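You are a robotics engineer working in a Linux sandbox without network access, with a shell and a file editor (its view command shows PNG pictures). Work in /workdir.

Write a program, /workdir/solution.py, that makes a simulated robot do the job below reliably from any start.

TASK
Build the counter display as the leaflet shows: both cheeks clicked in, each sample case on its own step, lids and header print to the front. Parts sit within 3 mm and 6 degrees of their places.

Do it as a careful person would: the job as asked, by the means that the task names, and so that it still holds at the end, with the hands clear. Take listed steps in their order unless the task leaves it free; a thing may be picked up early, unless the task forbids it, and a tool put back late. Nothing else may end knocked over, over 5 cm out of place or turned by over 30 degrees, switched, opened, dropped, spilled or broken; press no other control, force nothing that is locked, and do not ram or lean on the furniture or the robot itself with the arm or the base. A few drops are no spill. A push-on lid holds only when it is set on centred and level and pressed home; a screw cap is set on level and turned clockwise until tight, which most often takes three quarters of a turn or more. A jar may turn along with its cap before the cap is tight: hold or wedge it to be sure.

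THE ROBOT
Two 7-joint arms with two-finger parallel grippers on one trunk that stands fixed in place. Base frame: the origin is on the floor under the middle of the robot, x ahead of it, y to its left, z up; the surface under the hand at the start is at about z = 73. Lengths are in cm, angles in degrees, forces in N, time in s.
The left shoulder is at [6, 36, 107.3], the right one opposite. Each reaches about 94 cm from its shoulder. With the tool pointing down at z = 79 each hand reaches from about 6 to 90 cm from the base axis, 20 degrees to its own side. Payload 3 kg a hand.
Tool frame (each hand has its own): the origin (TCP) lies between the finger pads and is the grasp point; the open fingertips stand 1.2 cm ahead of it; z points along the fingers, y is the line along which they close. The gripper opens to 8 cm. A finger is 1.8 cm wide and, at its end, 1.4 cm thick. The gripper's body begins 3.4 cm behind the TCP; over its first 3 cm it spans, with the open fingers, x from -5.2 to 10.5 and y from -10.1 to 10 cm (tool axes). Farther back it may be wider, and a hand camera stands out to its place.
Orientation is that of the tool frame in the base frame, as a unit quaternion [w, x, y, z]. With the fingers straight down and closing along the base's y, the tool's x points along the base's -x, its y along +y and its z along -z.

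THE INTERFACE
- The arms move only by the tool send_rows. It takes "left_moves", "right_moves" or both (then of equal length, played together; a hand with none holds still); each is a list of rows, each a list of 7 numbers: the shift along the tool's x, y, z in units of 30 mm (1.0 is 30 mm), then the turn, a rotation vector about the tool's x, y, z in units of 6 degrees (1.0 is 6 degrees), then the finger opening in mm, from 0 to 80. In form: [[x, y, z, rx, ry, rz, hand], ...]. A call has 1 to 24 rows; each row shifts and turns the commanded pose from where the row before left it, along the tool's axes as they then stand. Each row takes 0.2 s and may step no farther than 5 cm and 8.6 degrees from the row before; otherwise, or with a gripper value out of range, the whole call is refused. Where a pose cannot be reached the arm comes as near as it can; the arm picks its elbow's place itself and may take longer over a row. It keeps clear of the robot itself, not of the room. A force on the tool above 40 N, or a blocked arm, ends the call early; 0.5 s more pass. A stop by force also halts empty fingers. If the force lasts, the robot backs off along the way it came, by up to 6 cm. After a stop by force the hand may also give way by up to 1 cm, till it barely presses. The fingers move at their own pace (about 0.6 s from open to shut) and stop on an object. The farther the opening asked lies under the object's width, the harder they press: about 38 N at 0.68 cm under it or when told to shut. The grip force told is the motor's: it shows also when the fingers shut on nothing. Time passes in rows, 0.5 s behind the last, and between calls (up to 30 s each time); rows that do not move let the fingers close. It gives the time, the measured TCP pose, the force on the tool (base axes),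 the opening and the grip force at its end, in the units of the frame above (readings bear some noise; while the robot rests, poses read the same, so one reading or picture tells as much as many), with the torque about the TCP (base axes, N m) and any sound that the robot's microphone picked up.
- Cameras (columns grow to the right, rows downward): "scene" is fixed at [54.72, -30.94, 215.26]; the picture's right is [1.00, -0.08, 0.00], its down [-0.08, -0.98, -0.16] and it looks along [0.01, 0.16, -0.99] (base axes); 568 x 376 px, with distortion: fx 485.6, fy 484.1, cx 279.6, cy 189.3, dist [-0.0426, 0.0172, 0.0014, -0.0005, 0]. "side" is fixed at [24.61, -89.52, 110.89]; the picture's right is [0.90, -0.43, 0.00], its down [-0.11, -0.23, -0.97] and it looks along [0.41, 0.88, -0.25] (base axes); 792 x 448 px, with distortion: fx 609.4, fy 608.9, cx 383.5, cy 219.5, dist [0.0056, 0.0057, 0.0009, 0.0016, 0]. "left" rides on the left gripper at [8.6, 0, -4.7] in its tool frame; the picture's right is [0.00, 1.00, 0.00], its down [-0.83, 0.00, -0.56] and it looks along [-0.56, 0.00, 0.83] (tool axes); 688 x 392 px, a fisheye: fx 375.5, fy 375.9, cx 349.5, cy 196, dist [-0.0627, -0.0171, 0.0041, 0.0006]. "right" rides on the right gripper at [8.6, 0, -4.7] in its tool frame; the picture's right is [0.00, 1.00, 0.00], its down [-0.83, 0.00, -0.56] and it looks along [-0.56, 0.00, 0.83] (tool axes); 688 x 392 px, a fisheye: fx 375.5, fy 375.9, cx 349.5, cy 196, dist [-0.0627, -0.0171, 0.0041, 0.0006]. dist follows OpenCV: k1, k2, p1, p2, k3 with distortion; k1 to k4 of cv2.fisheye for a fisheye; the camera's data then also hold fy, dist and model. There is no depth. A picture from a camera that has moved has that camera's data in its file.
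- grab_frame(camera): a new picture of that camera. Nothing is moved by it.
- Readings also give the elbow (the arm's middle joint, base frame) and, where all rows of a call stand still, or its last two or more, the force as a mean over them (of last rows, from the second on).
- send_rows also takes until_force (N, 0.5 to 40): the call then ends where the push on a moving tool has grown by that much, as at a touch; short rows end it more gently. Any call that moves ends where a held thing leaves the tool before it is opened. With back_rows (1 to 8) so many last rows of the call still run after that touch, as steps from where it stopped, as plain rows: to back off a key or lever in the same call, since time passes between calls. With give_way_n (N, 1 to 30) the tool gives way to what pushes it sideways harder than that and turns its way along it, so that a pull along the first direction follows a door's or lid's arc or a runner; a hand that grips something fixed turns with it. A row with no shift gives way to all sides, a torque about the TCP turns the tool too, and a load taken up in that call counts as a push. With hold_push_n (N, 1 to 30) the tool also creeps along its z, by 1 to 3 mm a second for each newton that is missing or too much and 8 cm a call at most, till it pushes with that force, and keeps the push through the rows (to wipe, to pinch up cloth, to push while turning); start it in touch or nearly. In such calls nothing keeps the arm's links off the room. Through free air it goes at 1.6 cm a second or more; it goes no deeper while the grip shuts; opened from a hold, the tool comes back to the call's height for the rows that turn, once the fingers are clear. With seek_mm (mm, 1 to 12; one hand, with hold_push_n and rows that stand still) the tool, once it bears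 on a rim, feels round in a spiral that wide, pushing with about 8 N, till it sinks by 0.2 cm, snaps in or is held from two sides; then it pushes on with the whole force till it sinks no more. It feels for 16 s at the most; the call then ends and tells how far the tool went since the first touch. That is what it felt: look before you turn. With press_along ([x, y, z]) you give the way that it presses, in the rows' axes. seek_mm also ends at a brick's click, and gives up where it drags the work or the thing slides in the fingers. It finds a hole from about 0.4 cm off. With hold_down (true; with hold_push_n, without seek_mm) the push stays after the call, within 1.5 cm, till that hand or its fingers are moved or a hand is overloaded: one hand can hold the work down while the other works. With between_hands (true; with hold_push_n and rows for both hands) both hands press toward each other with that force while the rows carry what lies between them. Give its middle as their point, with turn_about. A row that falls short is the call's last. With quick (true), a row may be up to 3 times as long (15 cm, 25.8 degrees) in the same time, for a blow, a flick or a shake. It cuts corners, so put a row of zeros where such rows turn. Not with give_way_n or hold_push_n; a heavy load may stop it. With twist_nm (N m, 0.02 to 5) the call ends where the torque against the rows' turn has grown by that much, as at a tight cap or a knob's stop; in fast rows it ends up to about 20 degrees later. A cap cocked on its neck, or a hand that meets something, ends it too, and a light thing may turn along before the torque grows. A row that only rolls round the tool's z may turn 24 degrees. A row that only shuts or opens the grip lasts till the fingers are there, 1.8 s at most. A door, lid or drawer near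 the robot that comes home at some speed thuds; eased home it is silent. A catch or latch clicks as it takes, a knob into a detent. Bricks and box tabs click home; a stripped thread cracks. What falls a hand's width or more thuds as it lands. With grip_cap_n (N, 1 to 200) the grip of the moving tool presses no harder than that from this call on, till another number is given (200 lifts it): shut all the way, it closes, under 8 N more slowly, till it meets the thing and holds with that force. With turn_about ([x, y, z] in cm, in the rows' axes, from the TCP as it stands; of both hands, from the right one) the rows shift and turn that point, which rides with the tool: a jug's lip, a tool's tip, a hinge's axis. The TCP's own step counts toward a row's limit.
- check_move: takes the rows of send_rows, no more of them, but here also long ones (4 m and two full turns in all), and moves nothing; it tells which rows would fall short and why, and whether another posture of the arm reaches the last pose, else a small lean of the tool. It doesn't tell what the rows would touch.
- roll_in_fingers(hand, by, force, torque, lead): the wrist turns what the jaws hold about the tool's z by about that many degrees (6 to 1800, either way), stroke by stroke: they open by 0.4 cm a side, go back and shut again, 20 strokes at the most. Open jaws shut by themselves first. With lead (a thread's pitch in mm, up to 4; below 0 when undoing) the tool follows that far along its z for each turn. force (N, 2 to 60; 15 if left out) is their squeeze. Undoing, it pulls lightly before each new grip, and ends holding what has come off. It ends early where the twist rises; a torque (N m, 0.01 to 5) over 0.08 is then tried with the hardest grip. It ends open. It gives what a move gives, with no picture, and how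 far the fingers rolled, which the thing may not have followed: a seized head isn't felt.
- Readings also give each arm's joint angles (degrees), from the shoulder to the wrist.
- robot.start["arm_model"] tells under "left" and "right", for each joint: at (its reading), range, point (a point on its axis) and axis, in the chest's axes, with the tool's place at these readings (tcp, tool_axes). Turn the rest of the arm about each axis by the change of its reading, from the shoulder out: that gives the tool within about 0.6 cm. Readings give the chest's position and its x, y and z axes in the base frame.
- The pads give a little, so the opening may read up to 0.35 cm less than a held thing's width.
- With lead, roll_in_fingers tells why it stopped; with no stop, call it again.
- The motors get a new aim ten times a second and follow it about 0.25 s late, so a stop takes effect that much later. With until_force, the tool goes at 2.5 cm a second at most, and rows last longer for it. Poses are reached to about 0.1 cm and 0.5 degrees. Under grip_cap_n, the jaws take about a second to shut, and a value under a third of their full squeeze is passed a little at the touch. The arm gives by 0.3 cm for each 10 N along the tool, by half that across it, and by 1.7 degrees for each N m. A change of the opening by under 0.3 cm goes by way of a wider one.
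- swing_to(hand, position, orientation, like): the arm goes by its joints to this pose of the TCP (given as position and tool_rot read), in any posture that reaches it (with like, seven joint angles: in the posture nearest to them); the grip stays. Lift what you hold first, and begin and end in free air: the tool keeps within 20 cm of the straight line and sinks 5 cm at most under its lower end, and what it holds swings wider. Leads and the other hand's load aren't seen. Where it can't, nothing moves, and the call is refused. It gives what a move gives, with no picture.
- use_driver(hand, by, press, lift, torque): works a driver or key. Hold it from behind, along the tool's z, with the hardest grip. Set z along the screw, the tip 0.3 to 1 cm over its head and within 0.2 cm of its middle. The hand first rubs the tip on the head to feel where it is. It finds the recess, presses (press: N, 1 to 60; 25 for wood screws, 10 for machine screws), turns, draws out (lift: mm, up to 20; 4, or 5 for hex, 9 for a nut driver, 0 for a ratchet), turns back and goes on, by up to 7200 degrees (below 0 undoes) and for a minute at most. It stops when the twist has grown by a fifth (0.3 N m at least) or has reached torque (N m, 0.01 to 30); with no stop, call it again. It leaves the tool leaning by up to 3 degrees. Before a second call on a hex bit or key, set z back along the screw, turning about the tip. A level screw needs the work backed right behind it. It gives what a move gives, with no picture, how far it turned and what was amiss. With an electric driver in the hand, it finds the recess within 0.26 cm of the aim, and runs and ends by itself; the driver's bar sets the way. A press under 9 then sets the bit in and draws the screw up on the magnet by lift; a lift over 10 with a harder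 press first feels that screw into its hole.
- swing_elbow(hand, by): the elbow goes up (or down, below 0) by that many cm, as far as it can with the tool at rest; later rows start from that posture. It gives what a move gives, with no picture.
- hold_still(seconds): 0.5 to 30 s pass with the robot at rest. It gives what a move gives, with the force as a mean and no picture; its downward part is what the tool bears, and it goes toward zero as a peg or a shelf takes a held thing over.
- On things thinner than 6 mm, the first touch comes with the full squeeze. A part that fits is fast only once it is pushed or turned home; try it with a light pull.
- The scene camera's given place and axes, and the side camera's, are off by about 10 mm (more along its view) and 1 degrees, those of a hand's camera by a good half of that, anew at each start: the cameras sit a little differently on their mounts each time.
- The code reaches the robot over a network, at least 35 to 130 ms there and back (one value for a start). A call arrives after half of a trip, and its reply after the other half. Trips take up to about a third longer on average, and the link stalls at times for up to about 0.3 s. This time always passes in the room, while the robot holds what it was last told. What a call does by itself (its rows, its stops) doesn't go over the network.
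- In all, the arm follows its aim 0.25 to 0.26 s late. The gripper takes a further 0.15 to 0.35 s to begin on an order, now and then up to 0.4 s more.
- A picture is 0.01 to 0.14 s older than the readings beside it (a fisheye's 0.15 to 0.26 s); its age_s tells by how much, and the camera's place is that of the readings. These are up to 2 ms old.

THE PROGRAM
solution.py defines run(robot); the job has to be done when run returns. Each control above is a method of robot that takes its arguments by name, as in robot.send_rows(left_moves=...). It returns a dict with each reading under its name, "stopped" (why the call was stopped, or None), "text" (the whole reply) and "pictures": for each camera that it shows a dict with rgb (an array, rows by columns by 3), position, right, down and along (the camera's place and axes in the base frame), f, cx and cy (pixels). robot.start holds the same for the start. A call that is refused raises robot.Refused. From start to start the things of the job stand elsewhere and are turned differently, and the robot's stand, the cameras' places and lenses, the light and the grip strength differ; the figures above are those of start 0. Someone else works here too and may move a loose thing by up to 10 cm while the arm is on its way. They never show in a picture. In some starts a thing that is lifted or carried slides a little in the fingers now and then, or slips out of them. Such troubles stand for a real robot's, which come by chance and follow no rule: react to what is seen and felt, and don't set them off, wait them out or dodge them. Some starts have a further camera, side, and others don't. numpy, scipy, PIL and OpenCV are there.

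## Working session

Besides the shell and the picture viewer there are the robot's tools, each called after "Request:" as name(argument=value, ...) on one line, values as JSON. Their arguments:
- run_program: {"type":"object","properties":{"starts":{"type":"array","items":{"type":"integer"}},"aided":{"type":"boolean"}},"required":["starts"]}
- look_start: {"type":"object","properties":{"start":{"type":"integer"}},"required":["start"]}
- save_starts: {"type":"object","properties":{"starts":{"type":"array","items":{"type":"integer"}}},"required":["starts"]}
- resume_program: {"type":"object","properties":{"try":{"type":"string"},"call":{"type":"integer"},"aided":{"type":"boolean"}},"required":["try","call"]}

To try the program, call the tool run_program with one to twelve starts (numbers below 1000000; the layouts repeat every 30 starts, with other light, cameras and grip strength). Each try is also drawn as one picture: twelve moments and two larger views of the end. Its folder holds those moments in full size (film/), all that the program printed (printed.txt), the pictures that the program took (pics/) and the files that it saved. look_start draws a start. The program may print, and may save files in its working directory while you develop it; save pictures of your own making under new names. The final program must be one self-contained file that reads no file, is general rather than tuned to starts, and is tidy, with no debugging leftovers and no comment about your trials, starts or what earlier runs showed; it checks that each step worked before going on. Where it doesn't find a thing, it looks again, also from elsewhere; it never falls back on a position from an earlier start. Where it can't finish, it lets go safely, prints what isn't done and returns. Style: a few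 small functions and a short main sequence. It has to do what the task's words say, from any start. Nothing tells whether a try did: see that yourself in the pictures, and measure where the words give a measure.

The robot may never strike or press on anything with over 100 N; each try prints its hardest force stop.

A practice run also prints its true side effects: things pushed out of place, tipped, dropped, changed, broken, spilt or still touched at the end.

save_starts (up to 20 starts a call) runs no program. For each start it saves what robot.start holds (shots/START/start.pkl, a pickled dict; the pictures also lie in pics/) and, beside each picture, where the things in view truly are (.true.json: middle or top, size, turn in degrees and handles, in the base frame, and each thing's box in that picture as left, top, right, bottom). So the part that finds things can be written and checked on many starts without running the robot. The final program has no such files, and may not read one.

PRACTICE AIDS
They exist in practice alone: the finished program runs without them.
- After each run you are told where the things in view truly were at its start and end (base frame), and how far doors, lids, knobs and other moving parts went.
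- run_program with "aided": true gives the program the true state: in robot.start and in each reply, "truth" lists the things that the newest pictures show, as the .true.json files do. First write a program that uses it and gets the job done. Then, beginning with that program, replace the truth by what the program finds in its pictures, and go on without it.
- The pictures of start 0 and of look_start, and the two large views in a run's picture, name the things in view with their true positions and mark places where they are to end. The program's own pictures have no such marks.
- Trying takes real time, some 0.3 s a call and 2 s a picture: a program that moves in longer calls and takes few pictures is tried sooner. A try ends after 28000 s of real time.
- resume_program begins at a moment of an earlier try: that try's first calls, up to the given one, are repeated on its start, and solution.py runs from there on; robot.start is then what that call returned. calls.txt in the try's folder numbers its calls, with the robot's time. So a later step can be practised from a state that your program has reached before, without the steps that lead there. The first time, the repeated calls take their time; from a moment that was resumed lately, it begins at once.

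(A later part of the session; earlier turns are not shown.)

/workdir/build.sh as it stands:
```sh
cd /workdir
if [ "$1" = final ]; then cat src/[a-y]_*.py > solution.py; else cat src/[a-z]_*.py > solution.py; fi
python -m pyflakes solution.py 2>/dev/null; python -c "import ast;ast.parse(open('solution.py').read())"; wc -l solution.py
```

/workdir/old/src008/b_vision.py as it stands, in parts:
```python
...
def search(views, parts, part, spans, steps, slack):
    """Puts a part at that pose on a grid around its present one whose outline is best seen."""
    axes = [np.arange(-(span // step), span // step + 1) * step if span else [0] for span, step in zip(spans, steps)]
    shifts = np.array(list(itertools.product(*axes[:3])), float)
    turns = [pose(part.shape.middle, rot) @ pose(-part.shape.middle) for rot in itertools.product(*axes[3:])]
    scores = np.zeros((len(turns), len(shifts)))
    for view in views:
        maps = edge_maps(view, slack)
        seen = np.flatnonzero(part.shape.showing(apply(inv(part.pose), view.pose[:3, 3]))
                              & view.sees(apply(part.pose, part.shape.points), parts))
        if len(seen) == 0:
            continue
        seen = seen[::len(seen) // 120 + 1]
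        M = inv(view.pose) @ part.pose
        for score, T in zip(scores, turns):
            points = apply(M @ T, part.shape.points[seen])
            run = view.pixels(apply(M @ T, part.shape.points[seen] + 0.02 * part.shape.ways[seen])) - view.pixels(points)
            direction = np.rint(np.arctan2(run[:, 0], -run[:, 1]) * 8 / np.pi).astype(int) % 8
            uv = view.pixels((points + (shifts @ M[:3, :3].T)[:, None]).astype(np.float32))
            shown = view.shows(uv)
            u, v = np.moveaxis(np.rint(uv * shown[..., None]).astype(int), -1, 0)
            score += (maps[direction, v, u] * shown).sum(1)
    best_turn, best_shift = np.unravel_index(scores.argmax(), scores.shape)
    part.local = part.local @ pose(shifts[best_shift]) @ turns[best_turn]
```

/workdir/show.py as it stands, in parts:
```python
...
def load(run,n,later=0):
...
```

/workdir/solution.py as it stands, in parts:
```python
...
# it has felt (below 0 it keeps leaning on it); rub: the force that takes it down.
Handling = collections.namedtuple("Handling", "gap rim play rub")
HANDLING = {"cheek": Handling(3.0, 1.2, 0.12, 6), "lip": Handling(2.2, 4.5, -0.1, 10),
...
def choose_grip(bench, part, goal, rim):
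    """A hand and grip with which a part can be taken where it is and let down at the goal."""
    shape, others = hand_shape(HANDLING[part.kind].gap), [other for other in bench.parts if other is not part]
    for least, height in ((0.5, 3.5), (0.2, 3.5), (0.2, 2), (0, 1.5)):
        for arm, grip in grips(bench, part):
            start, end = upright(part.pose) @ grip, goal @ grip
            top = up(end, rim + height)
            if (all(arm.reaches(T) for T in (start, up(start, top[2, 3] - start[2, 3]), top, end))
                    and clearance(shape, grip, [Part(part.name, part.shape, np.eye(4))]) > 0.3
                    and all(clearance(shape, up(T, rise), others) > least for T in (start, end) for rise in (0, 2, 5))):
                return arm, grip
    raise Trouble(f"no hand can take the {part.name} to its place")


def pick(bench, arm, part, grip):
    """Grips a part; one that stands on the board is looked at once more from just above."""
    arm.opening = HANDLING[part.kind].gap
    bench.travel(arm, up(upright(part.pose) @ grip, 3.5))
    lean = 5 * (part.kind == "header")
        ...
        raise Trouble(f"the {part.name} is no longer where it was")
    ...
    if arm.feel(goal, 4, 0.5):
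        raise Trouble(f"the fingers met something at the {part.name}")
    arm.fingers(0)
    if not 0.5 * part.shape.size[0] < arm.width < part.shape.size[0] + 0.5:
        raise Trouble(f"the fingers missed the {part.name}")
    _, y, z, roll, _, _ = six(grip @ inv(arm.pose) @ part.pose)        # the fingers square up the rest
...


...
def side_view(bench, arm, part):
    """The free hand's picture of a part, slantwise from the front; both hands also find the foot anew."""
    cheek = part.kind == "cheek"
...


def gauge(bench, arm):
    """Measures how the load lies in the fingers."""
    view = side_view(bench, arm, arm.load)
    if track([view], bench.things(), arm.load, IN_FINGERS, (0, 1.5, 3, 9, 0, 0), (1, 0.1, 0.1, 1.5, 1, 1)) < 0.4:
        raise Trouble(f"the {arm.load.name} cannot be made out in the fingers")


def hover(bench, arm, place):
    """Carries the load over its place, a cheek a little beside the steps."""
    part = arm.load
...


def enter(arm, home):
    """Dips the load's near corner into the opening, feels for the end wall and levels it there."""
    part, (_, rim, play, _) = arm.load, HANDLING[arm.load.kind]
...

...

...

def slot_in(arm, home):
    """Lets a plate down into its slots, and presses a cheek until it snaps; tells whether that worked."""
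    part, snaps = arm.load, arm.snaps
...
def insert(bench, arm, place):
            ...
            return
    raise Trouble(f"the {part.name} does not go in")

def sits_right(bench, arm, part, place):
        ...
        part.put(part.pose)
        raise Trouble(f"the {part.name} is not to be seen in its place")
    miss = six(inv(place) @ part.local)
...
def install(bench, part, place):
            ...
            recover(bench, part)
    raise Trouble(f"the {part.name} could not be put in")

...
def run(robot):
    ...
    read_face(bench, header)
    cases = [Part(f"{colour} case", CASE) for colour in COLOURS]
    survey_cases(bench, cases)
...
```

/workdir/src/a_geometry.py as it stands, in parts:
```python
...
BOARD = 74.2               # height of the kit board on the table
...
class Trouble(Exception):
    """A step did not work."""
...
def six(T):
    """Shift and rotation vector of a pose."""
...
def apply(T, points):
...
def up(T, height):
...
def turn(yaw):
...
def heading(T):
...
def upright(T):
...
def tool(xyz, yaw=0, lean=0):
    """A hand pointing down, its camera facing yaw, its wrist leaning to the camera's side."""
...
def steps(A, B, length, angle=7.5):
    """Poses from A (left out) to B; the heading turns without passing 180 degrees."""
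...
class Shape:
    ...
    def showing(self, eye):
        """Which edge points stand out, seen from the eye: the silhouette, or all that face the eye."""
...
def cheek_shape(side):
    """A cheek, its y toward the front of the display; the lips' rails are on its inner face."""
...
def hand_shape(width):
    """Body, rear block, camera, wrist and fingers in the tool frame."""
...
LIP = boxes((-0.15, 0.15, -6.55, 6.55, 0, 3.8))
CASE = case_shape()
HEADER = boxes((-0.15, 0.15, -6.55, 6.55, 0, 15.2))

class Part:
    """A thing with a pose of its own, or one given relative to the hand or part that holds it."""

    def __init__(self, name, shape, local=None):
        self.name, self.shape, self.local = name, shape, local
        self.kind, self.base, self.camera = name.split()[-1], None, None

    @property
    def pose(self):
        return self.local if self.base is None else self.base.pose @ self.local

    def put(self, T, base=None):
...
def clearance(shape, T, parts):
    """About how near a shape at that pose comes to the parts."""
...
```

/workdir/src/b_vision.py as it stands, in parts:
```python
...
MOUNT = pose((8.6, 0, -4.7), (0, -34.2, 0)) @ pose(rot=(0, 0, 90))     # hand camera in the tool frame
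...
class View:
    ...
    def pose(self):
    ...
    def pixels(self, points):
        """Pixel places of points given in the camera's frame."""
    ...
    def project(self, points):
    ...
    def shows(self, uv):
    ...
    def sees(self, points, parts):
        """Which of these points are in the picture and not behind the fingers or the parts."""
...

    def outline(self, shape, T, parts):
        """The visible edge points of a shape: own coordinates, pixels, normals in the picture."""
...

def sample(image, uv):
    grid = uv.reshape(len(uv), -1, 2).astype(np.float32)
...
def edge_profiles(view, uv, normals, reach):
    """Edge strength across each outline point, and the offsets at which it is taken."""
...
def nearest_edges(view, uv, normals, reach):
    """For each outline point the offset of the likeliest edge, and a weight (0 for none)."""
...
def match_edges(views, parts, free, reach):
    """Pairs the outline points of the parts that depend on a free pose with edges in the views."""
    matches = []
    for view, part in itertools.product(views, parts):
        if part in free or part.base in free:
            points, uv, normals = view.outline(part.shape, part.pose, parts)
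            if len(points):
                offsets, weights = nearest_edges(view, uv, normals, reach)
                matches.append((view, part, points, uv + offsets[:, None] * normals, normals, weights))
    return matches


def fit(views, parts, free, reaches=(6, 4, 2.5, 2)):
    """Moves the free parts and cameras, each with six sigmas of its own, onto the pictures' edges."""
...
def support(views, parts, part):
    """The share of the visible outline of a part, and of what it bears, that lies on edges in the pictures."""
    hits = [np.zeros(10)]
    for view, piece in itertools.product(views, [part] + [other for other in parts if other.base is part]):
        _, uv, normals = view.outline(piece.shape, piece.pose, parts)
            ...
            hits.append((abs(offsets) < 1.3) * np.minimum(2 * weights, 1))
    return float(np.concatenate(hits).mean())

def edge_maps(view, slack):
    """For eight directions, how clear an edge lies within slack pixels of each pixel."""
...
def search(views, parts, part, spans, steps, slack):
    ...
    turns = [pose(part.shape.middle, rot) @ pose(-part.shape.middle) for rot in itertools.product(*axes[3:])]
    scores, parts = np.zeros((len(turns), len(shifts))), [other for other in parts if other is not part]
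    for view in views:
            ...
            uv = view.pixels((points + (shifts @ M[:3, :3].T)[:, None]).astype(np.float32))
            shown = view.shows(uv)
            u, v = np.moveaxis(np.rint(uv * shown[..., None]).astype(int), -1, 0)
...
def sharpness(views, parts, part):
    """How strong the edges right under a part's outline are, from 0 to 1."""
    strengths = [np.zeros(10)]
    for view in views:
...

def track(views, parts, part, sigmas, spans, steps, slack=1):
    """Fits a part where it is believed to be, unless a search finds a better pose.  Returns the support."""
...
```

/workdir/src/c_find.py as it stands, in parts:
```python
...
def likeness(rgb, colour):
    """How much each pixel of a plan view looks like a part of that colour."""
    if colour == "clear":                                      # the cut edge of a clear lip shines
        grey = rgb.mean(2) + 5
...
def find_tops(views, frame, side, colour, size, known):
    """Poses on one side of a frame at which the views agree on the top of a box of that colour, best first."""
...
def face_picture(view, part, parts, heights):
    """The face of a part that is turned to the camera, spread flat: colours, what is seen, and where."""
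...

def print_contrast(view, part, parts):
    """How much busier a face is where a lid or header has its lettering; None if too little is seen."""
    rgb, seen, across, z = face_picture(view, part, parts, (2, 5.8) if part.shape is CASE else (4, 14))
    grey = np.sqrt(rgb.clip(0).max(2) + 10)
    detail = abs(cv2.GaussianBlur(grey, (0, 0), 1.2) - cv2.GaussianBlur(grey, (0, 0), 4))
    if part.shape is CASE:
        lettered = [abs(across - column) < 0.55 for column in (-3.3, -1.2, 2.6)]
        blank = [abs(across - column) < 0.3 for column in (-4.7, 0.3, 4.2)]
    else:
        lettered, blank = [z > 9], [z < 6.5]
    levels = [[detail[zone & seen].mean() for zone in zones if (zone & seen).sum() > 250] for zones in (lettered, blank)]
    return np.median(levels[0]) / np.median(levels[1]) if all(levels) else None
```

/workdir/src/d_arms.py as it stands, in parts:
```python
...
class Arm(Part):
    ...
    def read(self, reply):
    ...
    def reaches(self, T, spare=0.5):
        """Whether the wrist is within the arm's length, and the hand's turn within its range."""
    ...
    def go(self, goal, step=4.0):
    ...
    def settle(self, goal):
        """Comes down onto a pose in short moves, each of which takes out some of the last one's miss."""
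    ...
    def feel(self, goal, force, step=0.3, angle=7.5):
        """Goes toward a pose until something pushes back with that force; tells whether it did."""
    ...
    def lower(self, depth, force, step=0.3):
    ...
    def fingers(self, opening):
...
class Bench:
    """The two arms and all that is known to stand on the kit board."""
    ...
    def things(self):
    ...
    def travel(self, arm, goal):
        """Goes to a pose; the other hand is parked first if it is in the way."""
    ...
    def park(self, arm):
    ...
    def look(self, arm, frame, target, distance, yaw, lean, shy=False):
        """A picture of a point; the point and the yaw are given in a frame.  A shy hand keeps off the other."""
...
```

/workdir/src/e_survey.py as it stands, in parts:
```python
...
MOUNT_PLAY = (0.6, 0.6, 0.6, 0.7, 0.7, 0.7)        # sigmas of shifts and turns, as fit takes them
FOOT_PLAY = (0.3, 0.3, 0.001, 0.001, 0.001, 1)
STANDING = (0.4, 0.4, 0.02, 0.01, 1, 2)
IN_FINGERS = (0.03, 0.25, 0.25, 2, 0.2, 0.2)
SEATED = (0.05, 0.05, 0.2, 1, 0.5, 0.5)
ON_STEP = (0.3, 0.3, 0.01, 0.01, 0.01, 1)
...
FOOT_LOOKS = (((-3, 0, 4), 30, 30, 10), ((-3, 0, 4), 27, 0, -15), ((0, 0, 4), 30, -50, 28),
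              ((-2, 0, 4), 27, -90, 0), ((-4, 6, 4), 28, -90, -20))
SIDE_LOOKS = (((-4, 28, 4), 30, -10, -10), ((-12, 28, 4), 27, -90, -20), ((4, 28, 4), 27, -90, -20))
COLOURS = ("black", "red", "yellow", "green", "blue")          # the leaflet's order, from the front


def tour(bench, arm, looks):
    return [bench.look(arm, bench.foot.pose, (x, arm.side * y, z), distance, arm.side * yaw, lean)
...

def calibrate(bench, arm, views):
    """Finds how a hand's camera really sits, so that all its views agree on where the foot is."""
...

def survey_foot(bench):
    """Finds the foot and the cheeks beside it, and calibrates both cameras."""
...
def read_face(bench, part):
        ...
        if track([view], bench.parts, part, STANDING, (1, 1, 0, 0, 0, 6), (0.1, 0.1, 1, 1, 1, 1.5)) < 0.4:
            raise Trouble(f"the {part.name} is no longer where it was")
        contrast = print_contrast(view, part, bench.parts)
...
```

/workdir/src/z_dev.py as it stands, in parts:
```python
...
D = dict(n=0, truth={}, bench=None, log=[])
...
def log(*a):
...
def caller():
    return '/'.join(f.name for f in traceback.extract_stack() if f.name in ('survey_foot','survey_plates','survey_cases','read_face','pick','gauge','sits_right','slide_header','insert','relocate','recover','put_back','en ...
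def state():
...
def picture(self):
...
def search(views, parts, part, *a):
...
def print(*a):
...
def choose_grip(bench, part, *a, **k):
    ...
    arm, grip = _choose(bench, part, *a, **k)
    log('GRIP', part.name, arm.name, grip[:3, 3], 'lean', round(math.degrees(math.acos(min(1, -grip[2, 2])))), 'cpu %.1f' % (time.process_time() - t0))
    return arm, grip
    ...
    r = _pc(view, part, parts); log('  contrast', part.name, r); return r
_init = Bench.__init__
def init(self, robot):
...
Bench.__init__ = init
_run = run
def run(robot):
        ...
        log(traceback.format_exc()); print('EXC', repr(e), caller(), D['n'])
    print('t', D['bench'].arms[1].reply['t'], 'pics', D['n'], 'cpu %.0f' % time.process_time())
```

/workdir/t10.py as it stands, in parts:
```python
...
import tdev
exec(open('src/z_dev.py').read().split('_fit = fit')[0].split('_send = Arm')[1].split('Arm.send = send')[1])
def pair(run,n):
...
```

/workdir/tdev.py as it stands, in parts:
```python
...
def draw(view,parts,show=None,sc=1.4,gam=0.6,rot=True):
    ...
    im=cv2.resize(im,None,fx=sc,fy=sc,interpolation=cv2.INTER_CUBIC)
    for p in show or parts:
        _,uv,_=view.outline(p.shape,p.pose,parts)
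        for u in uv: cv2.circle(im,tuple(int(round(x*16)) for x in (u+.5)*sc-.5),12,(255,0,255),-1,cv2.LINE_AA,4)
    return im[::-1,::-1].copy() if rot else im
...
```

View /workdir/v/a.png

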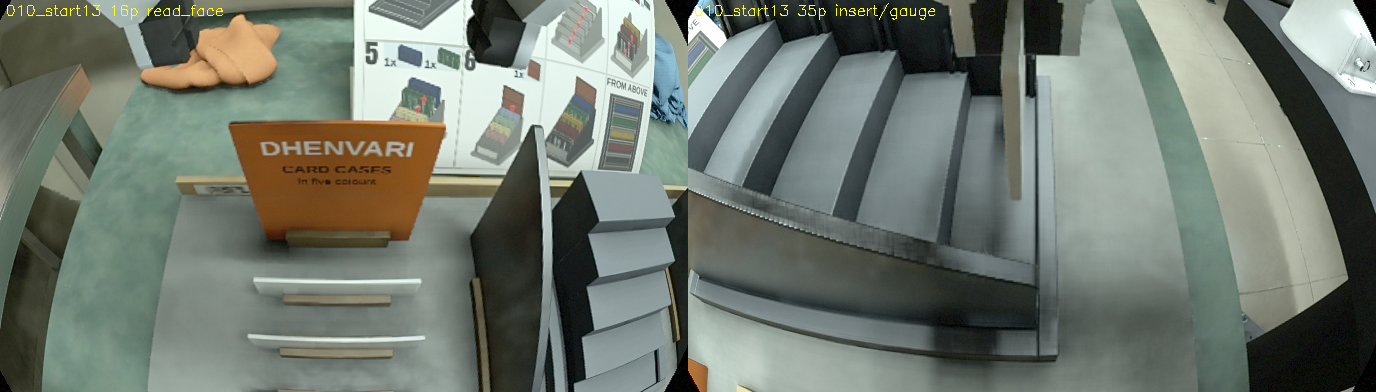

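```bash
cd /workdir; mkdir -p old/src010; cp src/* old/src010/; python - <<'E'
import re
s=open('src/b_vision.py').read()
old=s[s.index('    def outline(self, shape, T, parts):'):s.index('def sample(image, uv):')]
new='''    def edges(self, part, parts):
        """The visible edge points of a part, and points a little way along the edges, in its own frame."""
        shape, T = part.shape, part.pose
        seen = self.sees(apply(T, shape.points), parts) & shape.showing(apply(inv(T), self.pose[:3, 3]))
        return np.array([shape.points[seen], shape.points[seen] + 0.02 * shape.ways[seen]])


def pieces(parts, part):
    """A part and what it bears."""
    return [part] + [other for other in parts if other.base is part]


def outlines(views, parts, chosen):
    """For each view and chosen part that it shows: own edge points, their pixels, normals in the picture."""
    for view, part in itertools.product(views, chosen):
        points = view.edges(part, parts)
        uv, farther = view.project(apply(part.pose, points))
        length = norm(farther - uv, axis=1)
        keep = length > 0.04
        if keep.any():
            yield view, part, points[0, keep], uv[keep], (farther - uv)[keep, ::-1] * (-1, 1) / length[keep, None]


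'''
s=s.replace(old,new)
old=s[s.index('    matches = []\n    for view, part in itertools'):s.index('def fit(views')]
new='''    matches = []
    for view, part, points, uv, normals in outlines(views, parts, [p for p in parts if p in free or p.base in free]):
        offsets, weights = nearest_edges(view, uv, normals, reach)
        matches.append((view, part, points, uv + offsets[:, None] * normals, normals, weights))
    return matches


'''
s=s.replace(old,new)
old=s[s.index('    for view, piece in itertools.product(views, [part] +'):s.index('    return float(np.concatenate(hits)')]
new='''    for view, _, _, uv, normals in outlines(views, parts, pieces(parts, part)):
        offsets, weights = nearest_edges(view, uv, normals, 2)
        hits.append((abs(offsets) < 1.3) * np.minimum(2 * weights, 1))
'''
s=s.replace(old,new)
old=s[s.index('    scores, parts = np.zeros((len(turns)'):s.index('            shown = view.shows(uv)')]
new='''    scores = np.zeros((len(turns), len(shifts)))
    for view in views:
        maps, M = edge_maps(view, slack), inv(view.pose) @ part.pose
        edges = np.hstack([apply(inv(part.pose) @ piece.pose, view.edges(piece, parts)) for piece in pieces(parts, part)])
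        edges = edges[:, ::edges.shape[1] // 150 + 1]
        for score, T in zip(scores, turns):
            points, farther = apply(M @ T, edges)
            along = view.pixels(farther) - view.pixels(points)
            direction = np.rint(np.arctan2(along[:, 0], -along[:, 1]) * 8 / np.pi).astype(int) % 8
            uv = view.pixels((points + (shifts @ M[:3, :3].T)[:, None]).astype(np.float32))
'''
s=s.replace(old,new)
old=s[s.index('    strengths = [np.zeros(10)]'):s.index('def track(')]
new='''    strengths = [edge_profiles(view, uv, normals, 0.5)[0].max(1)
                 for view, _, _, uv, normals in outlines(views, parts, pieces(parts, part))]
    return np.sqrt(np.concatenate([np.zeros(10), *strengths]).clip(0, 25) / 25).mean()


'''
s=s.replace(old,new)
open('src/b_vision.py','w').write(s)

s=open('src/c_find.py').read()
old=s[s.index('def print_contrast'):]
new='''def print_contrast(view, part, parts):
    """How much busier a face is where a lid or header has its lettering; None if too little is seen."""
    rgb, seen, across, z = face_picture(view, part, parts, (1.6, 6.3) if part.kind == "case" else (4, 14))
    grey = cv2.GaussianBlur(np.sqrt(rgb.clip(0).max(2) + 10), (0, 0), 1.2)
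    detail = abs(grey - cv2.GaussianBlur(grey, (1, 0), 0, sigmaY=3))
    if part.kind == "case":
        lettered = [abs(across - column) < 0.55 for column in (-3.3, -1.2, 2.6)]
        blank = [abs(across - column) < 0.3 for column in (-4.7, 0.3, 4.2)]
    else:
        lettered, blank = [z > 9], [z < 6.5]
    levels = [[np.percentile(detail[zone & seen], 70) for zone in zones if (zone & seen).sum() > 250]
              for zones in (lettered, blank)]
    return np.median(levels[0]) / (np.median(levels[1]) + 0.003) if all(levels) else None
'''
s=s.replace(old,new)
open('src/c_find.py','w').write(s)
s=open('tdev.py').read()
s=s.replace("    for p in show or parts:\n        _,uv,_=view.outline(p.shape,p.pose,parts)\n","    for _,p,_,uv,_ in outlines([view],parts,show or parts):\n")
open('tdev.py','w').write(s)
E
cat > t24.py <<'E'
# foot tracking offline on the logged view pairs; header and placed-lid contrast
from show import *
import re
def err(p,v):
    t=[t for t in v.truth if 'foot' in t['name']]
    if not t: return np.zeros(3)
    t=t[0]; return np.r_[p.pose[:2,3]-t['centre'][:2],(heading(p.pose)-t['yaw']+45)%90-45]
H=[];L=[]
for run in sys.argv[1:]:
    n=0; last=None; out=[]
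    for l in open(f'runs/{run}/log.txt'):
        if l.startswith('pic '): n=int(l.split()[1])
        if l.startswith('  contrast header'):
            v,P,A=load(run,n); p=[q for q in P if q.name=='header'][0]; track([v],P,p,STANDING,(1,1,0,0,0,6),(0.1,0.1,1,1,1,1.5))
            t=[t for t in v.truth if 'header' in t['name']][0]; H.append((t['yaw'],round(float(print_contrast(v,p,P)),1)))
        m=re.match(r'  fit \S+ foot \[([^]]*)\]',l)
        if m: last=[int(x) for x in m[1].split(',')]
        if re.match(r'TRACK \S*sits_right foot',l) and n>56:
            v,P,A=load(run,last[-1]); V=[v]+[load(run,k)[0] for k in last[:-1]]
            for w in V[1:]:
                for a in A.values():
                    if a.camera is None: a.camera=w.camera
            t0=time.process_time(); e0=err(P[0],v)
            s=track(V,P+list(A.values()),P[0],FOOT_PLAY,(1.5,1.5,0,0,0,4),(0.15,0.15,1,1,1,1),3)
            e=err(P[0],v)
            if abs(e0[:2]).max()<.3: out.append(f'{n}:{abs(e[:2]).max():.2f}/{s:.2f}')
            c=[p for p in P if p.kind=='case' and p.base is P[0]]
            if c and len(V)==1 and abs(e0[:2]).max()<.3:
                c=max(c,key=lambda p:p.local[0,3]); t=[t for t in v.truth if c.name.split()[0]+' sample' in t['name']][0]
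                L.append((t['yaw']<0,print_contrast(v,c,P) or 0))
    print(run,' '.join(out),'cpu %.1f'%(time.process_time()-t0))
print(H); print(np.sort([c for k,c in L if k]),np.sort([c for k,c in L if not k]))
E
python t24.py 010_start{2,3,5,7,8,10,12,13,14}
```

```text
010_start2 61:0.11/0.79 66:0.06/0.87 71:0.04/0.87 76:0.07/0.85 81:0.09/0.74 cpu 1.3
010_start3 57:0.06/0.83 62:0.12/0.88 72:0.14/0.89 73:0.08/0.83 78:0.12/0.89 83:0.08/0.88 88:0.14/0.88 cpu 1.4
010_start5 60:0.05/0.88 65:0.07/0.84 70:0.04/0.80 72:0.08/0.80 77:0.11/0.87 cpu 1.4
010_start7 60:0.12/0.88 65:0.14/0.88 70:0.12/0.88 71:0.05/0.78 76:0.10/0.77 cpu 1.3
010_start8 57:0.13/0.78 62:0.14/0.91 67:0.12/0.91 72:0.15/0.88 73:0.08/0.81 74:0.05/0.82 cpu 1.4
010_start10 57:0.10/0.73 62:0.05/0.78 67:0.04/0.80 72:0.07/0.81 77:0.02/0.74 cpu 1.4
010_start12 60:0.08/0.87 70:0.11/0.88 75:0.11/0.84 80:0.09/0.86 cpu 1.4
010_start13 57:0.06/0.89 62:0.06/0.90 63:0.08/0.81 68:0.03/0.85 73:0.05/0.82 74:0.05/0.85 79:0.05/0.88 84:0.03/0.78 89:0.13/0.77 cpu 2.8
010_start14 59:0.09/0.89 64:0.03/0.83 69:0.03/0.81 74:0.08/0.86 cpu 1.4
[(-90.0, 9.9), (-90.0, 10.4), (-90.0, 10.9), (-90.0, 11.7), (-90.0, 11.6), (-90.0, 9.0), (-90.0, 13.1), (-90.0, 12.6), (-90.0, 9.5)]
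[0.97 1.42 1.5  1.54 1.55 1.62 1.63 1.69 1.7  1.75 1.76 1.84 1.85 1.87 1.88 1.94 2.03 2.15 2.23 2.23 2.33 2.4  2.41 2.47 2.48 2.53 2.63 2.72 2.83 2.83 2.89 3.03 3.1
 3.16 3.23 3.27 3.43 3.49 3.5  3.73] [0.82 0.84 1.  ]
```

```bash
cd /workdir; python - <<'E'
s=open('src/a_geometry.py').read()
old=s[s.index('class Part:'):s.index('    @property\n    def pose(self):\n        return self.local if')]
new='''class Part:
    """A thing with a pose of its own, or one given relative to the hand or part that holds it."""

    def __init__(self, name, shape, local=None, place=None):
        self.name, self.shape, self.local, self.kind = name, shape, local, name.split()[-1]
        self.place, self.origin = place, None          # where it belongs on the foot; where it last stood
        self.base, self.camera, self.clicked = None, None, False

'''
s=s.replace(old,new)
open('src/a_geometry.py','w').write(s)

s=open('src/e_survey.py').read()
s=s.replace('''COLOURS = ("black", "red", "yellow", "green", "blue")          # the leaflet's order, from the front
''','''LETTERED = 1.55                                    # least print contrast of a lettered face
''')
old=s[s.index('def tour('):s.index('def calibrate')]
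new='''def tour(bench, arm, looks, aside):
    return [bench.look(arm, bench.foot.pose, (x, arm.side * y, z), distance + abs(aside) / 5, arm.side * (yaw + aside), lean)
            for (x, y, z), distance, yaw, lean in looks]


def keep_looking(survey, *arguments):
    """Runs a survey, and again from other places while it does not find its things."""
    for aside in (0, 20):
        try:
            return survey(*arguments, aside)
        except Trouble as trouble:
            print(trouble)
    return survey(*arguments, -20)


'''
s=s.replace(old,new)
s=s[:s.index('def survey_foot')]+'''def survey_foot(bench, cheeks, aside):
    """Finds the foot and the cheeks beside it, and calibrates both cameras."""
    foot, views = bench.foot, []
    foot.local, bench.parts = pose((62, 0, BOARD)), [foot]
    for side, arm in bench.arms.items():
        arm.go(tool((48 + aside / 4, side * 22, 114), 0, -8))
    overview = [arm.picture() for arm in bench.arms.values()]
    search(overview, [], foot, (20, 20, 0, 0, 0, 24), (1, 1, 1, 1, 1, 4), 5)
    for cheek, side in zip(cheeks, bench.arms):
        cheek.put(foot.pose @ pose((0, side * 16, 0), (0, 0, 90)))
        search(overview, [foot], cheek, (5, 8, 0, 0, 0, 8), (0.5, 1, 1, 1, 1, 4), 5)
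    bench.parts += cheeks
    for arm, first in zip(bench.arms.values(), overview):
        bench.park(bench.arms[-arm.side])
        own = tour(bench, arm, FOOT_LOOKS, aside / 2)
        calibrate(bench, arm, own + [first])
        views += own
    bench.park(bench.arms[-1])
    for cheek in cheeks:
        search(views, [foot], cheek, (1.2, 1.5, 0, 0, 0, 3), (0.15, 0.3, 1, 1, 1, 1), 3)
        fit(views, bench.parts, {cheek: STANDING}, (2.5, 2, 2))
    fit(views, bench.parts, {foot: FOOT_PLAY, **{arm.camera: MOUNT_PLAY for arm in bench.arms.values()}}, (2.5, 2, 2))
    check_found(views, bench.parts, cheeks)
    return overview


def check_found(views, parts, sought):
    for part in sought:
        if support(views, parts, part) < 0.5:
            raise Trouble(f"the {part.name} was not found")


def survey_plates(bench, lips, header, overview, aside):
    """Finds the lips and the header on the left of the board."""
    views, frame = tour(bench, bench.arms[1], SIDE_LOOKS, aside) + overview[:1], bench.foot.pose
    known = [part for part in bench.parts if part not in lips + [header]]
    header.put(frame @ pose((0, 28, 0)))
    search(views + overview[1:], known, header, (18, 10, 0, 0, 0, 12), (0.6, 0.6, 1, 1, 1, 6), 5)
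    search(views, known, header, (0.8, 0.8, 0, 0, 2, 4), (0.1, 0.2, 1, 1, 1, 1), 3)
    bench.parts = known + [header]
    fit(views, bench.parts, {header: STANDING}, (2.5, 2, 2))
    check_found(views, bench.parts, [header])
    tops = list(itertools.islice(find_tops(views, frame, 1, "clear", LIP.size, bench.parts), len(lips)))
    if len(tops) < len(lips):
        raise Trouble("not all lips were found")
    for lip, T in zip(lips, sorted(tops, key=lambda T: -T[0, 3])):
        lip.put(T)
    bench.parts += lips


def candidates(views, frame, side, part, known):
    """Poses on one side of the board at which a part may stand."""
    if part.kind in ("cheek", "header"):
        search(views, known, part, (11, 11, 0, 0, 0, 24), (0.6, 0.6, 1, 1, 1, 6), 5)
        return [part.pose]
    tops = find_tops(views, frame, side, part.name.split()[0], np.add(part.shape.size, (0.25 * (part.kind == "case"), 0, 0)), known)
    return [T for T in itertools.islice(tops, 8) if clearance(part.shape, T, known) > -0.1][:4]


def locate(bench, sought, side, aside):
    """Finds parts that stand on one side of the board."""
    views = tour(bench, bench.arms[side], SIDE_LOOKS, aside)
    known = [part for part in bench.parts if part not in sought]
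    options = {part: candidates(views, bench.foot.pose, side, part, known) for part in sought}
    for part in sought:
        if not options[part]:
            raise Trouble(f"the {part.name} was not found")
        part.put(options[part][0])
    bench.parts = known + sought
    for part in reversed(sought):
        part.put(max((refined(views, bench.parts, part, T) for T in options[part]), key=lambda found: found[0])[1])
    check_found(views, bench.parts, sought)


def refined(views, parts, part, T):
    """The pose near T at which an upright part best fits the views, and how well."""
    part.put(T)
    search(views, parts, part, (1, 1, 0, 0, 0, 9), (0.15, 0.25, 1, 1, 1, 1.5), 3)
    fit(views, parts, {part: (0.4, 0.4, 0.02, 0.01, 0.01, 2)}, (3, 2, 2))
    return support(views, parts, part), part.pose


def side_of(bench, part):
    return 1 if apply(inv(bench.foot.pose), part.pose[:3, 3])[1] > 0 else -1


def read_face(bench, part, aside):
    """Turns the pose of a case or the header so that its lettered face is its front."""
    if abs(heading(part.pose)) > 90:
        part.put(part.pose @ turn(180))
    height = part.shape.size[2]
    view = bench.look(bench.arms[side_of(bench, part)], part.pose, (-1.2, 0, 0.65 * height), 10 + height, aside, -abs(aside) / 2)
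    if track([view], bench.parts, part, STANDING, (1, 1, 0, 0, 0, 6), (0.1, 0.1, 1, 1, 1, 1.5)) < 0.4:
        raise Trouble(f"the {part.name} is no longer where it was")
    contrast = print_contrast(view, part, bench.parts)
    if not contrast:
        raise Trouble(f"the face of the {part.name} cannot be seen")
    part.put(part.pose @ turn(180 * (contrast < LETTERED)))


def track_foot(bench, views):
    if track(views, bench.things(), bench.foot, FOOT_PLAY, (1.5, 1.5, 0, 0, 0, 4), (0.15, 0.15, 1, 1, 1, 1), 3) < 0.55:
        raise Trouble("the foot is no longer where it was")


def find_foot(bench, aside):
    """Looks for the foot with the free hands, far around if it is not where it was."""
    views = [bench.look(arm, bench.foot.pose, (0, 0, 4), 34, side * 35 + aside, 10, shy=bool(bench.arms[-side].load))
             for side, arm in bench.arms.items() if not arm.load]
    try:
        track_foot(bench, views)
    except Trouble:
        search(views, bench.things(), bench.foot, (12, 12, 0, 0, 0, 24), (0.8, 0.8, 1, 1, 1, 4), 5)
        track_foot(bench, views)
'''
open('src/e_survey.py','w').write(s)
E
cat > src/f_job.py <<'E'


# ---------------------------------------------------------------- moving a part

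# gap: of the fingers around it; tips: heights of the fingertips on it, the deepest grip first; floor: how low
# over its place the fingertips may come; rim: how deep its place lies; push: how far past the end wall it
# feels; play: how far it then backs off (below 0 it keeps leaning on it); rub: the force that takes it down.
Handling = collections.namedtuple("Handling", "gap tips floor rim push play rub")
HANDLING = {"cheek": Handling(3.0, (6.8, 7.8), 0, 1.2, 0.45, 0.12, 6),
            "lip": Handling(2.2, (1.25, 1.7), 0, 4.5, 0.15, -0.05, 10),
            "case": Handling(3.3, (4.5, 5.4, 6.35), 6.25, 5.8, None, None, 4),
            "header": Handling(3.0, (11.4, 12.1, 12.8), 0, 6.3, 0.15, -0.05, 10)}


def tips_below(lean):
    """How far the fingertips reach below the TCP of a leaning hand."""
    return 1.2 * math.cos(math.radians(lean)) + 0.9 * math.sin(math.radians(lean))


def grips(bench, part):
    """Hands and their poses on the top edge of a part, the plainest and deepest first."""
    own, heights = side_of(bench, part), HANDLING[part.kind].tips
    if part.kind == "cheek":
        return [(bench.arms[own], tool((0, 0.3, tips + tips_below(15)), -90, 15)) for tips in heights]
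    options = itertools.product((own, -own), (0, 1.25, -1.25, 2.5, -2.5, 3.5, 5.4), range(0, 95, 5), heights)
    return [(bench.arms[side], tool((0, side * offset, tips + tips_below(lean)), -90 * side, lean))
            for side, offset, lean, tips in sorted(options, key=lambda o: 6 * (o[0] != own) + abs(o[1]) + o[2] / 6 + 4 * o[3])]


def hang(part, grip):
    """How high over its place a part hangs when the fingertips are as low as they may go."""
    return HANDLING[part.kind].floor - apply(grip, hand_shape(0).points)[:, 2].min()


def choose_grip(bench, part, goal, rim):
    """A hand and grip with which a part can be taken where it is and let down at the goal."""
    shape, others = hand_shape(HANDLING[part.kind].gap), [other for other in bench.parts if other is not part]
    options, alone = grips(bench, part), [Part(part.name, part.shape, np.eye(4))]
    for least, height in ((0.2, 3.5), (0.2, 2), (0, 1.5)):
        for arm, grip in options:
            start, end = upright(part.pose) @ grip, up(goal @ grip, max(0, hang(part, grip)))
            top = up(goal @ grip, rim + height)
            if (all(arm.reaches(T) for T in (start, up(start, top[2, 3] - start[2, 3]), top, end))
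                    and clearance(shape, grip, alone) > 0.3
                    and all(clearance(shape, up(T, rise), others) > least for T in (start, end) for rise in (0, 2, 5))):
                return arm, grip
    raise Trouble(f"no hand can take the {part.name} to its place")


def pick(bench, part, goal, rim):
    """Grips a part for a move to the goal; one that stands on the board is looked at once more from just above."""
    arm, grip = choose_grip(bench, part, goal, rim)
    above = part.shape.size[2] - grip[2, 3] + 3
    arm.opening = HANDLING[part.kind].gap
    bench.travel(arm, up(upright(part.pose) @ grip, above))
    lean = 5 * (part.kind == "header")
    if part.base is None and track([arm.picture()], bench.parts, part, (0.2, 0.1, 0.01, 0.01, 0.2 + lean / 5, 1),
                                   (0.6, 0, 0, 0, lean, 2), (0.05, 1, 1, 1, 0.5, 1)) < 0.3:
        raise Trouble(f"the {part.name} is no longer where it was")
    part.origin = upright(part.pose)
    arm.go(up(part.origin @ grip, above - 0.5))
    if arm.feel(part.origin @ grip, 4, 0.5):
        raise Trouble(f"the fingers met something at the {part.name}")
    arm.fingers(0)
    if not 0.5 * part.shape.size[0] < arm.width < part.shape.size[0] + 0.5:
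        raise Trouble(f"the fingers missed the {part.name}")
    _, y, z, roll, _, _ = six(grip @ inv(arm.pose) @ part.pose)        # the fingers square up the rest
    arm.load = part
    part.put(arm.pose @ inv(grip) @ pose((0, y, z), (roll, 0, 0)), arm)


def let_go(arm, base=None):
    part, arm.load = arm.load, None
    part.put(part.pose, base)
    arm.fingers(HANDLING[part.kind].gap)
    arm.go(up(arm.aim, 5.5), 2)


def side_view(bench, arm, part):
    """The free hand's picture of a part, slantwise from the front; both hands also find the foot anew."""
    cheek = part.kind == "cheek"
    frame = pose(apply(part.pose, (0, 4 * cheek, 3)), (0, 0, heading(bench.foot.pose)))
    view = bench.look(bench.arms[-arm.side], frame, (0, 0, 0), 28, arm.side * (40 + 20 * cheek), 28, shy=True)
    track_foot(bench, [view, arm.picture()])
    return view


def gauge(bench, arm):
    """Measures how the load lies in the fingers."""
    view = side_view(bench, arm, arm.load)
    if track([view], bench.things(), arm.load, IN_FINGERS, (0, 1.5, 3.6, 9, 0, 0), (1, 0.1, 0.1, 1.5, 1, 1)) < 0.4:
        raise Trouble(f"the {arm.load.name} cannot be made out in the fingers")


def hover(bench, arm):
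    """Carries the load over its place, a cheek a little beside the steps."""
    part = arm.load
    aside = 1.3 * np.sign(part.place[1, 3]) * (part.kind == "cheek")
    poses = [bench.foot.pose @ pose((0, aside, HANDLING[part.kind].rim + height)) @ part.place @ inv(part.local)
             for height in (3.5, 2.5, 1.5)]
    arm.go(up(arm.aim, 2), 0.7)
    bench.travel(arm, next((T for T in poses if arm.reaches(T)), poses[-1]))


def enter(arm, home):
    """Dips the load's near corner into the opening, feels for the end wall and levels it there."""
    part, way = arm.load, HANDLING[arm.load.kind]
    near, half = np.sign(apply(inv(part.local), MOUNT[:3, 3])[1]), part.shape.size[1] / 2
    tilt = math.degrees(0.6 / half)

    def hand(outward, height, tilt):
        corner = pose((0, near * (half + outward), way.rim + height), (-near * tilt, 0, 0))
        return home @ corner @ pose((0, -near * half, 0)) @ inv(part.local)

    arm.settle(hand(-0.45, 0.7, tilt))
    if arm.feel(hand(-0.45, -0.6, tilt), 3):
        return False
    arm.feel(hand(way.push, -0.6, tilt), 3, 0.08)
    outward = near * apply(inv(home) @ part.pose, (0, near * half, 0))[1] - half
    arm.feel(hand(max(outward - way.play, -0.05), -0.6, 0), 5, angle=1)
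    return apply(inv(home) @ part.pose, (0, -near * half, 0))[2] < way.rim - 0.3


def slot_in(bench, arm):
    """Lets a plate down into its slots, and presses a cheek until it snaps; tells whether that worked."""
    part, snaps = arm.load, arm.snaps
    home = bench.foot.pose @ part.place
    if not enter(arm, home):
        return False
    arm.lower(part.pose[2, 3] - home[2, 3] + 0.6, HANDLING[part.kind].rub)
    if part.kind != "cheek":
        return part.pose[2, 3] - home[2, 3] < 0.35
    for force in (18, 26):
        if arm.snaps == snaps and part.pose[2, 3] - home[2, 3] < 0.6:
            arm.lower(1.4, force, 0.15)
    part.clicked = arm.snaps > snaps
    return part.clicked


def set_down(bench, arm):
    """Lowers a case behind its lip, right over its spot and as far as the fingers may go; tells whether it got there."""
    part, way = arm.load, HANDLING["case"]
    home, lowest = bench.foot.pose @ part.place, hang(part, inv(part.local))
    arm.settle(up(home, min(part.pose[2, 3] - home[2, 3], way.rim + 1)) @ inv(part.local))
    for _ in range(8):
        touched = arm.feel(up(home, lowest) @ inv(part.local), way.rub)
        height = part.pose[2, 3] - home[2, 3]
        if touched and height > 0.4:
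            return False
        if norm(part.pose[:2, 3] - home[:2, 3]) < 0.08:
            break
        arm.go(up(home, height + 0.35) @ inv(part.local))
    return True


def insert(bench, arm):
    """Takes the load to its place; a case is only gauged if it does not go in at once."""
    part = arm.load
    if part.kind == "case":
        if (abs(six(inv(bench.foot.pose @ part.place) @ part.pose)) < (1, 1, 1, 9, 9, 9)).all():
            arm.go(up(arm.aim, 0.35))
        else:
            hover(bench, arm)
            track_foot(bench, [arm.picture()])
        if set_down(bench, arm):
            return
    for _ in range(3):
        hover(bench, arm)
        gauge(bench, arm)
        if (set_down if part.kind == "case" else slot_in)(bench, arm):
            return
    raise Trouble(f"the {part.name} does not go in")


def inspect(bench, arm, part):
    """Measures how a part that has been let go sits in its place, and which way a case faces."""
    part.put(bench.foot.pose @ part.place, bench.foot)
    if part.kind == "case":
        views = [arm.picture(), bench.look(arm, part.pose, (-1.2, 0, 5.2), 20, 0, 10)]
        track_foot(bench, views)
        seen = track(views, bench.things(), part, ON_STEP, (0.6, 0.5, 0, 0, 0, 4), (0.1, 0.1, 1, 1, 1, 1))
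        if (print_contrast(views[1], part, bench.parts) or LETTERED) < 1.15:
            part.local = part.local @ turn(180)
    else:
        seen = track([side_view(bench, arm, part)], bench.things(), part, SEATED, (0, 0, 2, 4, 0, 0), (1, 1, 0.1, 1, 1, 1))
    if seen < 0.5:
        part.put(part.pose)
        raise Trouble(f"the {part.name} is not to be seen in its place")
    if part.kind != "case" and sits_right(bench, part):
        part.local = part.place


def sits_right(bench, part):
    if part.base is not bench.foot:
        return False
    x, y, z, roll, _, yaw = abs(six(inv(part.place) @ part.local))
    if part.kind == "case":
        return math.hypot(x, y) < 0.19 and yaw < 4
    return part.clicked if part.kind == "cheek" else z < 0.3 and roll < 3


def put_in(bench, part):
    """Takes a part from wherever it is to its place; tells whether it then sits right."""
    if not sits_right(bench, part):
        if part.base is None and part.kind in ("case", "header"):
            keep_looking(read_face, bench, part)
        if not isinstance(part.base, Arm):
            pick(bench, part, bench.foot.pose @ part.place, HANDLING[part.kind].rim)
        arm = part.base
        insert(bench, arm)
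        let_go(arm, bench.foot)
        inspect(bench, arm, part)
    return sits_right(bench, part)


def slide_header(bench, header):
    """Slides the header along its holder, out of the hand's way to the lips; tells whether it stands there."""
    home = apply(inv(bench.foot.pose), header.pose[:3, 3])
    goal = pose(bench.foot.pose[:3, 1] * (20.5 - home[1])) @ upright(header.pose)
    if not isinstance(header.base, Arm):
        pick(bench, header, goal, 0)
    arm = header.base
    arm.go(up(arm.aim, 0.15))
    arm.go(up(goal, 0.15) @ inv(header.local), 1)
    arm.lower(0.6, 3)
    let_go(arm)
    return True


# ---------------------------------------------------------------- the job

COLOURS = ("black", "red", "yellow", "green", "blue")          # the leaflet's order, from the front


def back_off(arm):
    """Opens an empty hand that may still be around something, and lifts it clear."""
    if not arm.load and arm.opening < 8:
        arm.fingers(3.3)
        arm.go(up(arm.aim, 5), 2)


def look_again(bench, part):
    """Finds the foot and a part anew after a failed step: in the fingers, in its place or on the board."""
    over_place = part.base is not None or norm((part.pose - bench.foot.pose @ part.place)[:2, 3]) < 3
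    if part.base is None and part.origin is not None:
        part.put(part.origin)
    for arm in bench.arms.values():
        back_off(arm)
    keep_looking(find_foot, bench)
    if isinstance(part.base, Arm):
        return
    side = side_of(bench, part)
    if over_place:
        with contextlib.suppress(Trouble):
            return inspect(bench, bench.arms[side], part)
        part.put(part.origin)
    keep_looking(locate, bench, [part], side)


def persist(step, bench, part):
    """Repeats a step on a part until it has worked."""
    lost = False
    for _ in range(7):
        try:
            if lost:
                look_again(bench, part)
            if step(bench, part):
                return
            lost = False
        except Trouble as trouble:
            print(trouble)
            lost = True
    raise Trouble(f"the {part.name} could not be put in")


def clear_hands(bench):
    """Sets down what a hand still holds, where it was taken from, and parks both hands."""
    for arm in bench.arms.values():
        with contextlib.suppress(Trouble):
            if arm.load:
                goal = arm.load.origin @ inv(arm.load.local)
                bench.travel(arm, up(goal, 7))
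                arm.feel(up(goal, -1), 4)
                let_go(arm)
        with contextlib.suppress(Trouble):
            back_off(arm)
            bench.park(arm)


def kit():
    """The parts with their places on the foot, in the leaflet's order."""
    cheeks = [Part(f"{name} cheek", cheek_shape(side), place=pose((0, side * 7, 0.6), (0, 0, 90)))
              for name, side in (("left", 1), ("right", -1))]
    lips = [Part("clear lip", LIP, place=pose((4 * step - 10, 0, 1.8 + 2 * step))) for step in range(5)]
    cases = [Part(f"{colour} case", CASE, place=pose((4 * step - 8, 0, 1.8 + 2 * step))) for step, colour in enumerate(COLOURS)]
    return cheeks, lips, cases, Part("header", HEADER, place=pose((10, 0, 9.8)))


def run(robot):
    bench = Bench(robot)
    cheeks, lips, cases, header = kit()
    parts = cheeks + lips + cases + [header]
    try:
        overview = keep_looking(survey_foot, bench, cheeks)
        keep_looking(survey_plates, bench, lips, header, overview)
        keep_looking(locate, bench, cases, -1)
        for part in parts:
            if part is lips[0]:
                persist(slide_header, bench, header)
            persist(put_in, bench, part)
    except (Trouble, robot.Refused) as trouble:
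        print(f"Stopped: {trouble}.  Not in place:", ", ".join(part.name for part in parts if not sits_right(bench, part)))
    clear_hands(bench)
E
cat t7.py
```

```text
# planner dry run on all layouts
from tdev import *
import json
class FakeRobot:
    def __init__(s,st): s.start=st
for s in map(int,sys.argv[1:]) if sys.argv[1:] else range(30):
    st=pickle.load(open(f'shots/{s}/start.pkl','rb'))
    T=[json.load(open(f)) for f in glob.glob(f'shots/{s}/pics/*.true.json')]; T=[x for t in T for x in (t['things'] if isinstance(t,dict) else t)]
    T={t['name']:t for t in T}
    b=Bench(FakeRobot(st)); F=pose((*(T['stepped display foot']['centre'][:2] if 'stepped display foot' in T else np.array(T['right cheek']['centre'][:2])+(1,14.3)),74.2)); b.foot.local=F
    ch=[Part(n+' cheek',cheek_shape(k),F@pose((-1,k*14.5,0),(0,0,90))) for n,k in(('left',1),('right',-1))]
    lips=[Part('lip',LIP,F@pose((-14.5+4.6*i,27.5,0))) for i in range(5)]; hd=Part('header',HEADER,F@pose((9.3,27.5,0)))
    cs=[Part(c+' case',CASE,pose((*T[c+' sample case']['centre'][:2],74.2),(0,0,T[c+' sample case']['yaw']+90))) for c in COLOURS]
    b.parts+=ch+lips+[hd]+cs; out=[]; t0=time.process_time()
    def do(p,place,h=None,base=b.foot):
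        try:
            a,g=choose_grip(b,p,F@place,HANDLING[p.kind].rim if h is None else h)
            out.append('%s%g/%d'%(a.name[0],round(g[1,3]*a.side,1),round(math.degrees(math.acos(min(1,-g[2,2]))))))
        except Trouble: out.append('XXX')
        p.put(F@place,base)
    for c,k in zip(ch,(1,-1)): do(c,pose((0,k*7.0,.6),(0,0,90)))
    out.append('|');do(hd,pose((9.3,20.5,0)),0,None);out.append('|')
    for i in range(5): do(lips.pop(),pose((4*i-10,0,1.8+2*i)))
    out.append('|')
    for i,c in enumerate(cs): do(c,pose((4*i-8,0,1.8+2*i)))
    out.append('|');do(hd,pose((10,0,9.8)))
    print(s,F[:2,3],' '.join(out),'%.0fs'%(time.process_time()-t0))
```

```bash
cd /workdir; python - <<'E'
s=open('src/f_job.py').read()
old=s[s.index('def tips_below'):s.index('def choose_grip')]
new='''def tip_height(grip):
    return grip[2, 3] - 1.2 * abs(grip[2, 2]) - 0.9 * abs(grip[2, 0])


def grips(bench, part):
    """Hands and their poses on the top edge of a part, the deepest and plainest first."""
    own, heights = side_of(bench, part), HANDLING[part.kind].tips
    if part.kind == "cheek":
        options = [(own, tool((0, 0.3, 0), -90, 15), tips) for tips in heights]
    else:
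        options = itertools.product((own, -own), (0, 1.25, -1.25, 2.5, -2.5, 3.5, 5.4), range(0, 95, 5), heights)
        options = [(side, tool((0, side * offset, 0), -90 * side, lean), tips) for side, offset, lean, tips
                   in sorted(options, key=lambda o: 6 * (o[0] != own) + abs(o[1]) + o[2] / 6 + 4 * o[3])]
    return [(bench.arms[side], up(T, tips - tip_height(T))) for side, T, tips in options]


'''
s=s.replace(old,new)
s=s.replace("up(goal @ grip, max(0, hang(part, grip)))","up(goal @ grip, max(0, way.floor - tip_height(grip)))")
s=s.replace("""    shape, others = hand_shape(HANDLING[part.kind].gap), [other for other in bench.parts if other is not part]
    options, alone = grips(bench, part), [Part(part.name, part.shape, np.eye(4))]
""","""    way, options = HANDLING[part.kind], grips(bench, part)
    shape, alone = hand_shape(way.gap), [Part(part.name, part.shape, np.eye(4))]
    others = [other for other in bench.parts if other is not part]
""")
s=s.replace("above = part.shape.size[2] - grip[2, 3] + 3\n","above = HANDLING[part.kind].tips[-1] + 3.5 - tip_height(grip)\n")
s=s.replace("hang(part, inv(part.local))","way.floor - tip_height(inv(part.local))")
open('src/f_job.py','w').write(s)
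s=open('t7.py').read()
s=s.replace("out.append('%s%g/%d'%(a.name[0],round(g[1,3]*a.side,1),round(math.degrees(math.acos(min(1,-g[2,2]))))))","out.append('%s%g/%d%s'%(a.name[0],round(g[1,3]*a.side,1),round(math.degrees(math.acos(min(1,-g[2,2])))),'*'*int(np.argmin(abs(np.array(HANDLING[p.kind].tips)-tip_height(g))))))")
open('t7.py','w').write(s)
s=open('src/z_dev.py').read()
s=s.replace("('survey_foot','survey_plates','survey_cases','read_face','pick','gauge','sits_right','slide_header','insert','relocate','recover','put_back','enter','set_down')","('survey_foot','survey_plates','locate','read_face','pick','gauge','inspect','slide_header','insert','look_again','clear_hands','enter','set_down')")
s=s.replace("'lean', round(","'tips %.2f' % tip_height(grip), 'lean', round(")
s=s.replace("""_init = Bench.__init__""","""_cf = check_found
def check_found(views, parts, sought):
    log('FOUND', [(p.name, round(support(views, parts, p), 2)) for p in sought]); _cf(views, parts, sought)
_init = Bench.__init__""")
s=s.replace("""    print('t', D['bench']""","""    verdict()
    print('t', D['bench']""")
s=s.replace("""_run = run""","""def verdict():
    pass
_run = run""")
open('src/z_dev.py','w').write(s)
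E
sh build.sh; python t7.py 0 2 6 7 14 15 18 23 28 29
```

```text
1218 solution.py
0 [67.8 -9.5] l0.3/15 r-0.3/15 | l0/0 | l2.5/0 l2.5/0 l0/0 l0/0 l0/10 | r-0/0 r-0/0 r-0/0 r-0/0 r-0/0 | l5.4/30 1s
2 [62.8  5.5] l0.3/15 r-0.3/15 | l0/0 | l2.5/0 l2.5/0 l0/0 l0/0 l0/0 | r-0/0 r-0/0 r-1.2/0 r-0/0 r-0/0 | l0/0 1s
6 [72.8 -4.5] l0.3/15 r-0.3/15 | l0/0 | l2.5/0 l2.5/0 l0/0 l0/0 l1.2/20 | r-0/0 r-0/0 r-0/0 r-0/0 r-0/15 | l5.4/55 1s
7 [72.8 -9.5] l0.3/15 r-0.3/15 | l0/0 | l2.5/0 l2.5/0 l0/0 l0/15 r-0/0 | r-0/0** r-0/0 r-0/0 r-0/0 r-0/5 | l5.4/70 1s
14 [52.8 -9.5] l0.3/15 r-0.3/15 | l0/0 | l2.5/0 l2.5/0 l0/0 l0/0 l0/0 | r-0/0 r-0/0 r-0/0 r-0/0 r-0/0 | l0/0 1s
15 [52.8 -4.5] l0.3/15 r-0.3/15 | l0/0 | l2.5/0 l2.5/0 l0/0 l0/0 l0/0 | r-0/0 r-0/0 r-0/0 r-0/0 r-0/0 | l0/0 1s
18 [57.8  0.5] l0.3/15 r-0.3/15 | l0/0 | l2.5/0 l2.5/0 l0/0 l0/0 l0/0 | r-0/0** r-0/0 r-0/0 r-0/0 r-0/0 | l0/0 1s
23 [72.8 -9.5] l0.3/15 r-0.3/15 | l0/0 | l2.5/0 l2.5/0 l0/0 l0/15 r-0/0 | r-0/0 r-0/0 r2.5/0 r-0/0 r-0/5 | l5.4/70 1s
28 [72.8  5.5] l0.3/15 r-0.3/15 | l0/0 | l2.5/0 l2.5/0 l0/0 l0/0 l0/0 | r-0/0 r-0/0 r-0/0 r-0/15 l0/15 | l5.4/30 1s
29 [67.8  0.5] l0.3/15 r-0.3/15 | l0/0 | l2.5/0 l2.5/0 l0/0 l0/0 l0/0 | r-0/0 r-2.5/0 r-0/0** r-0/0 r-0/0 | l1.2/15 1s
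```

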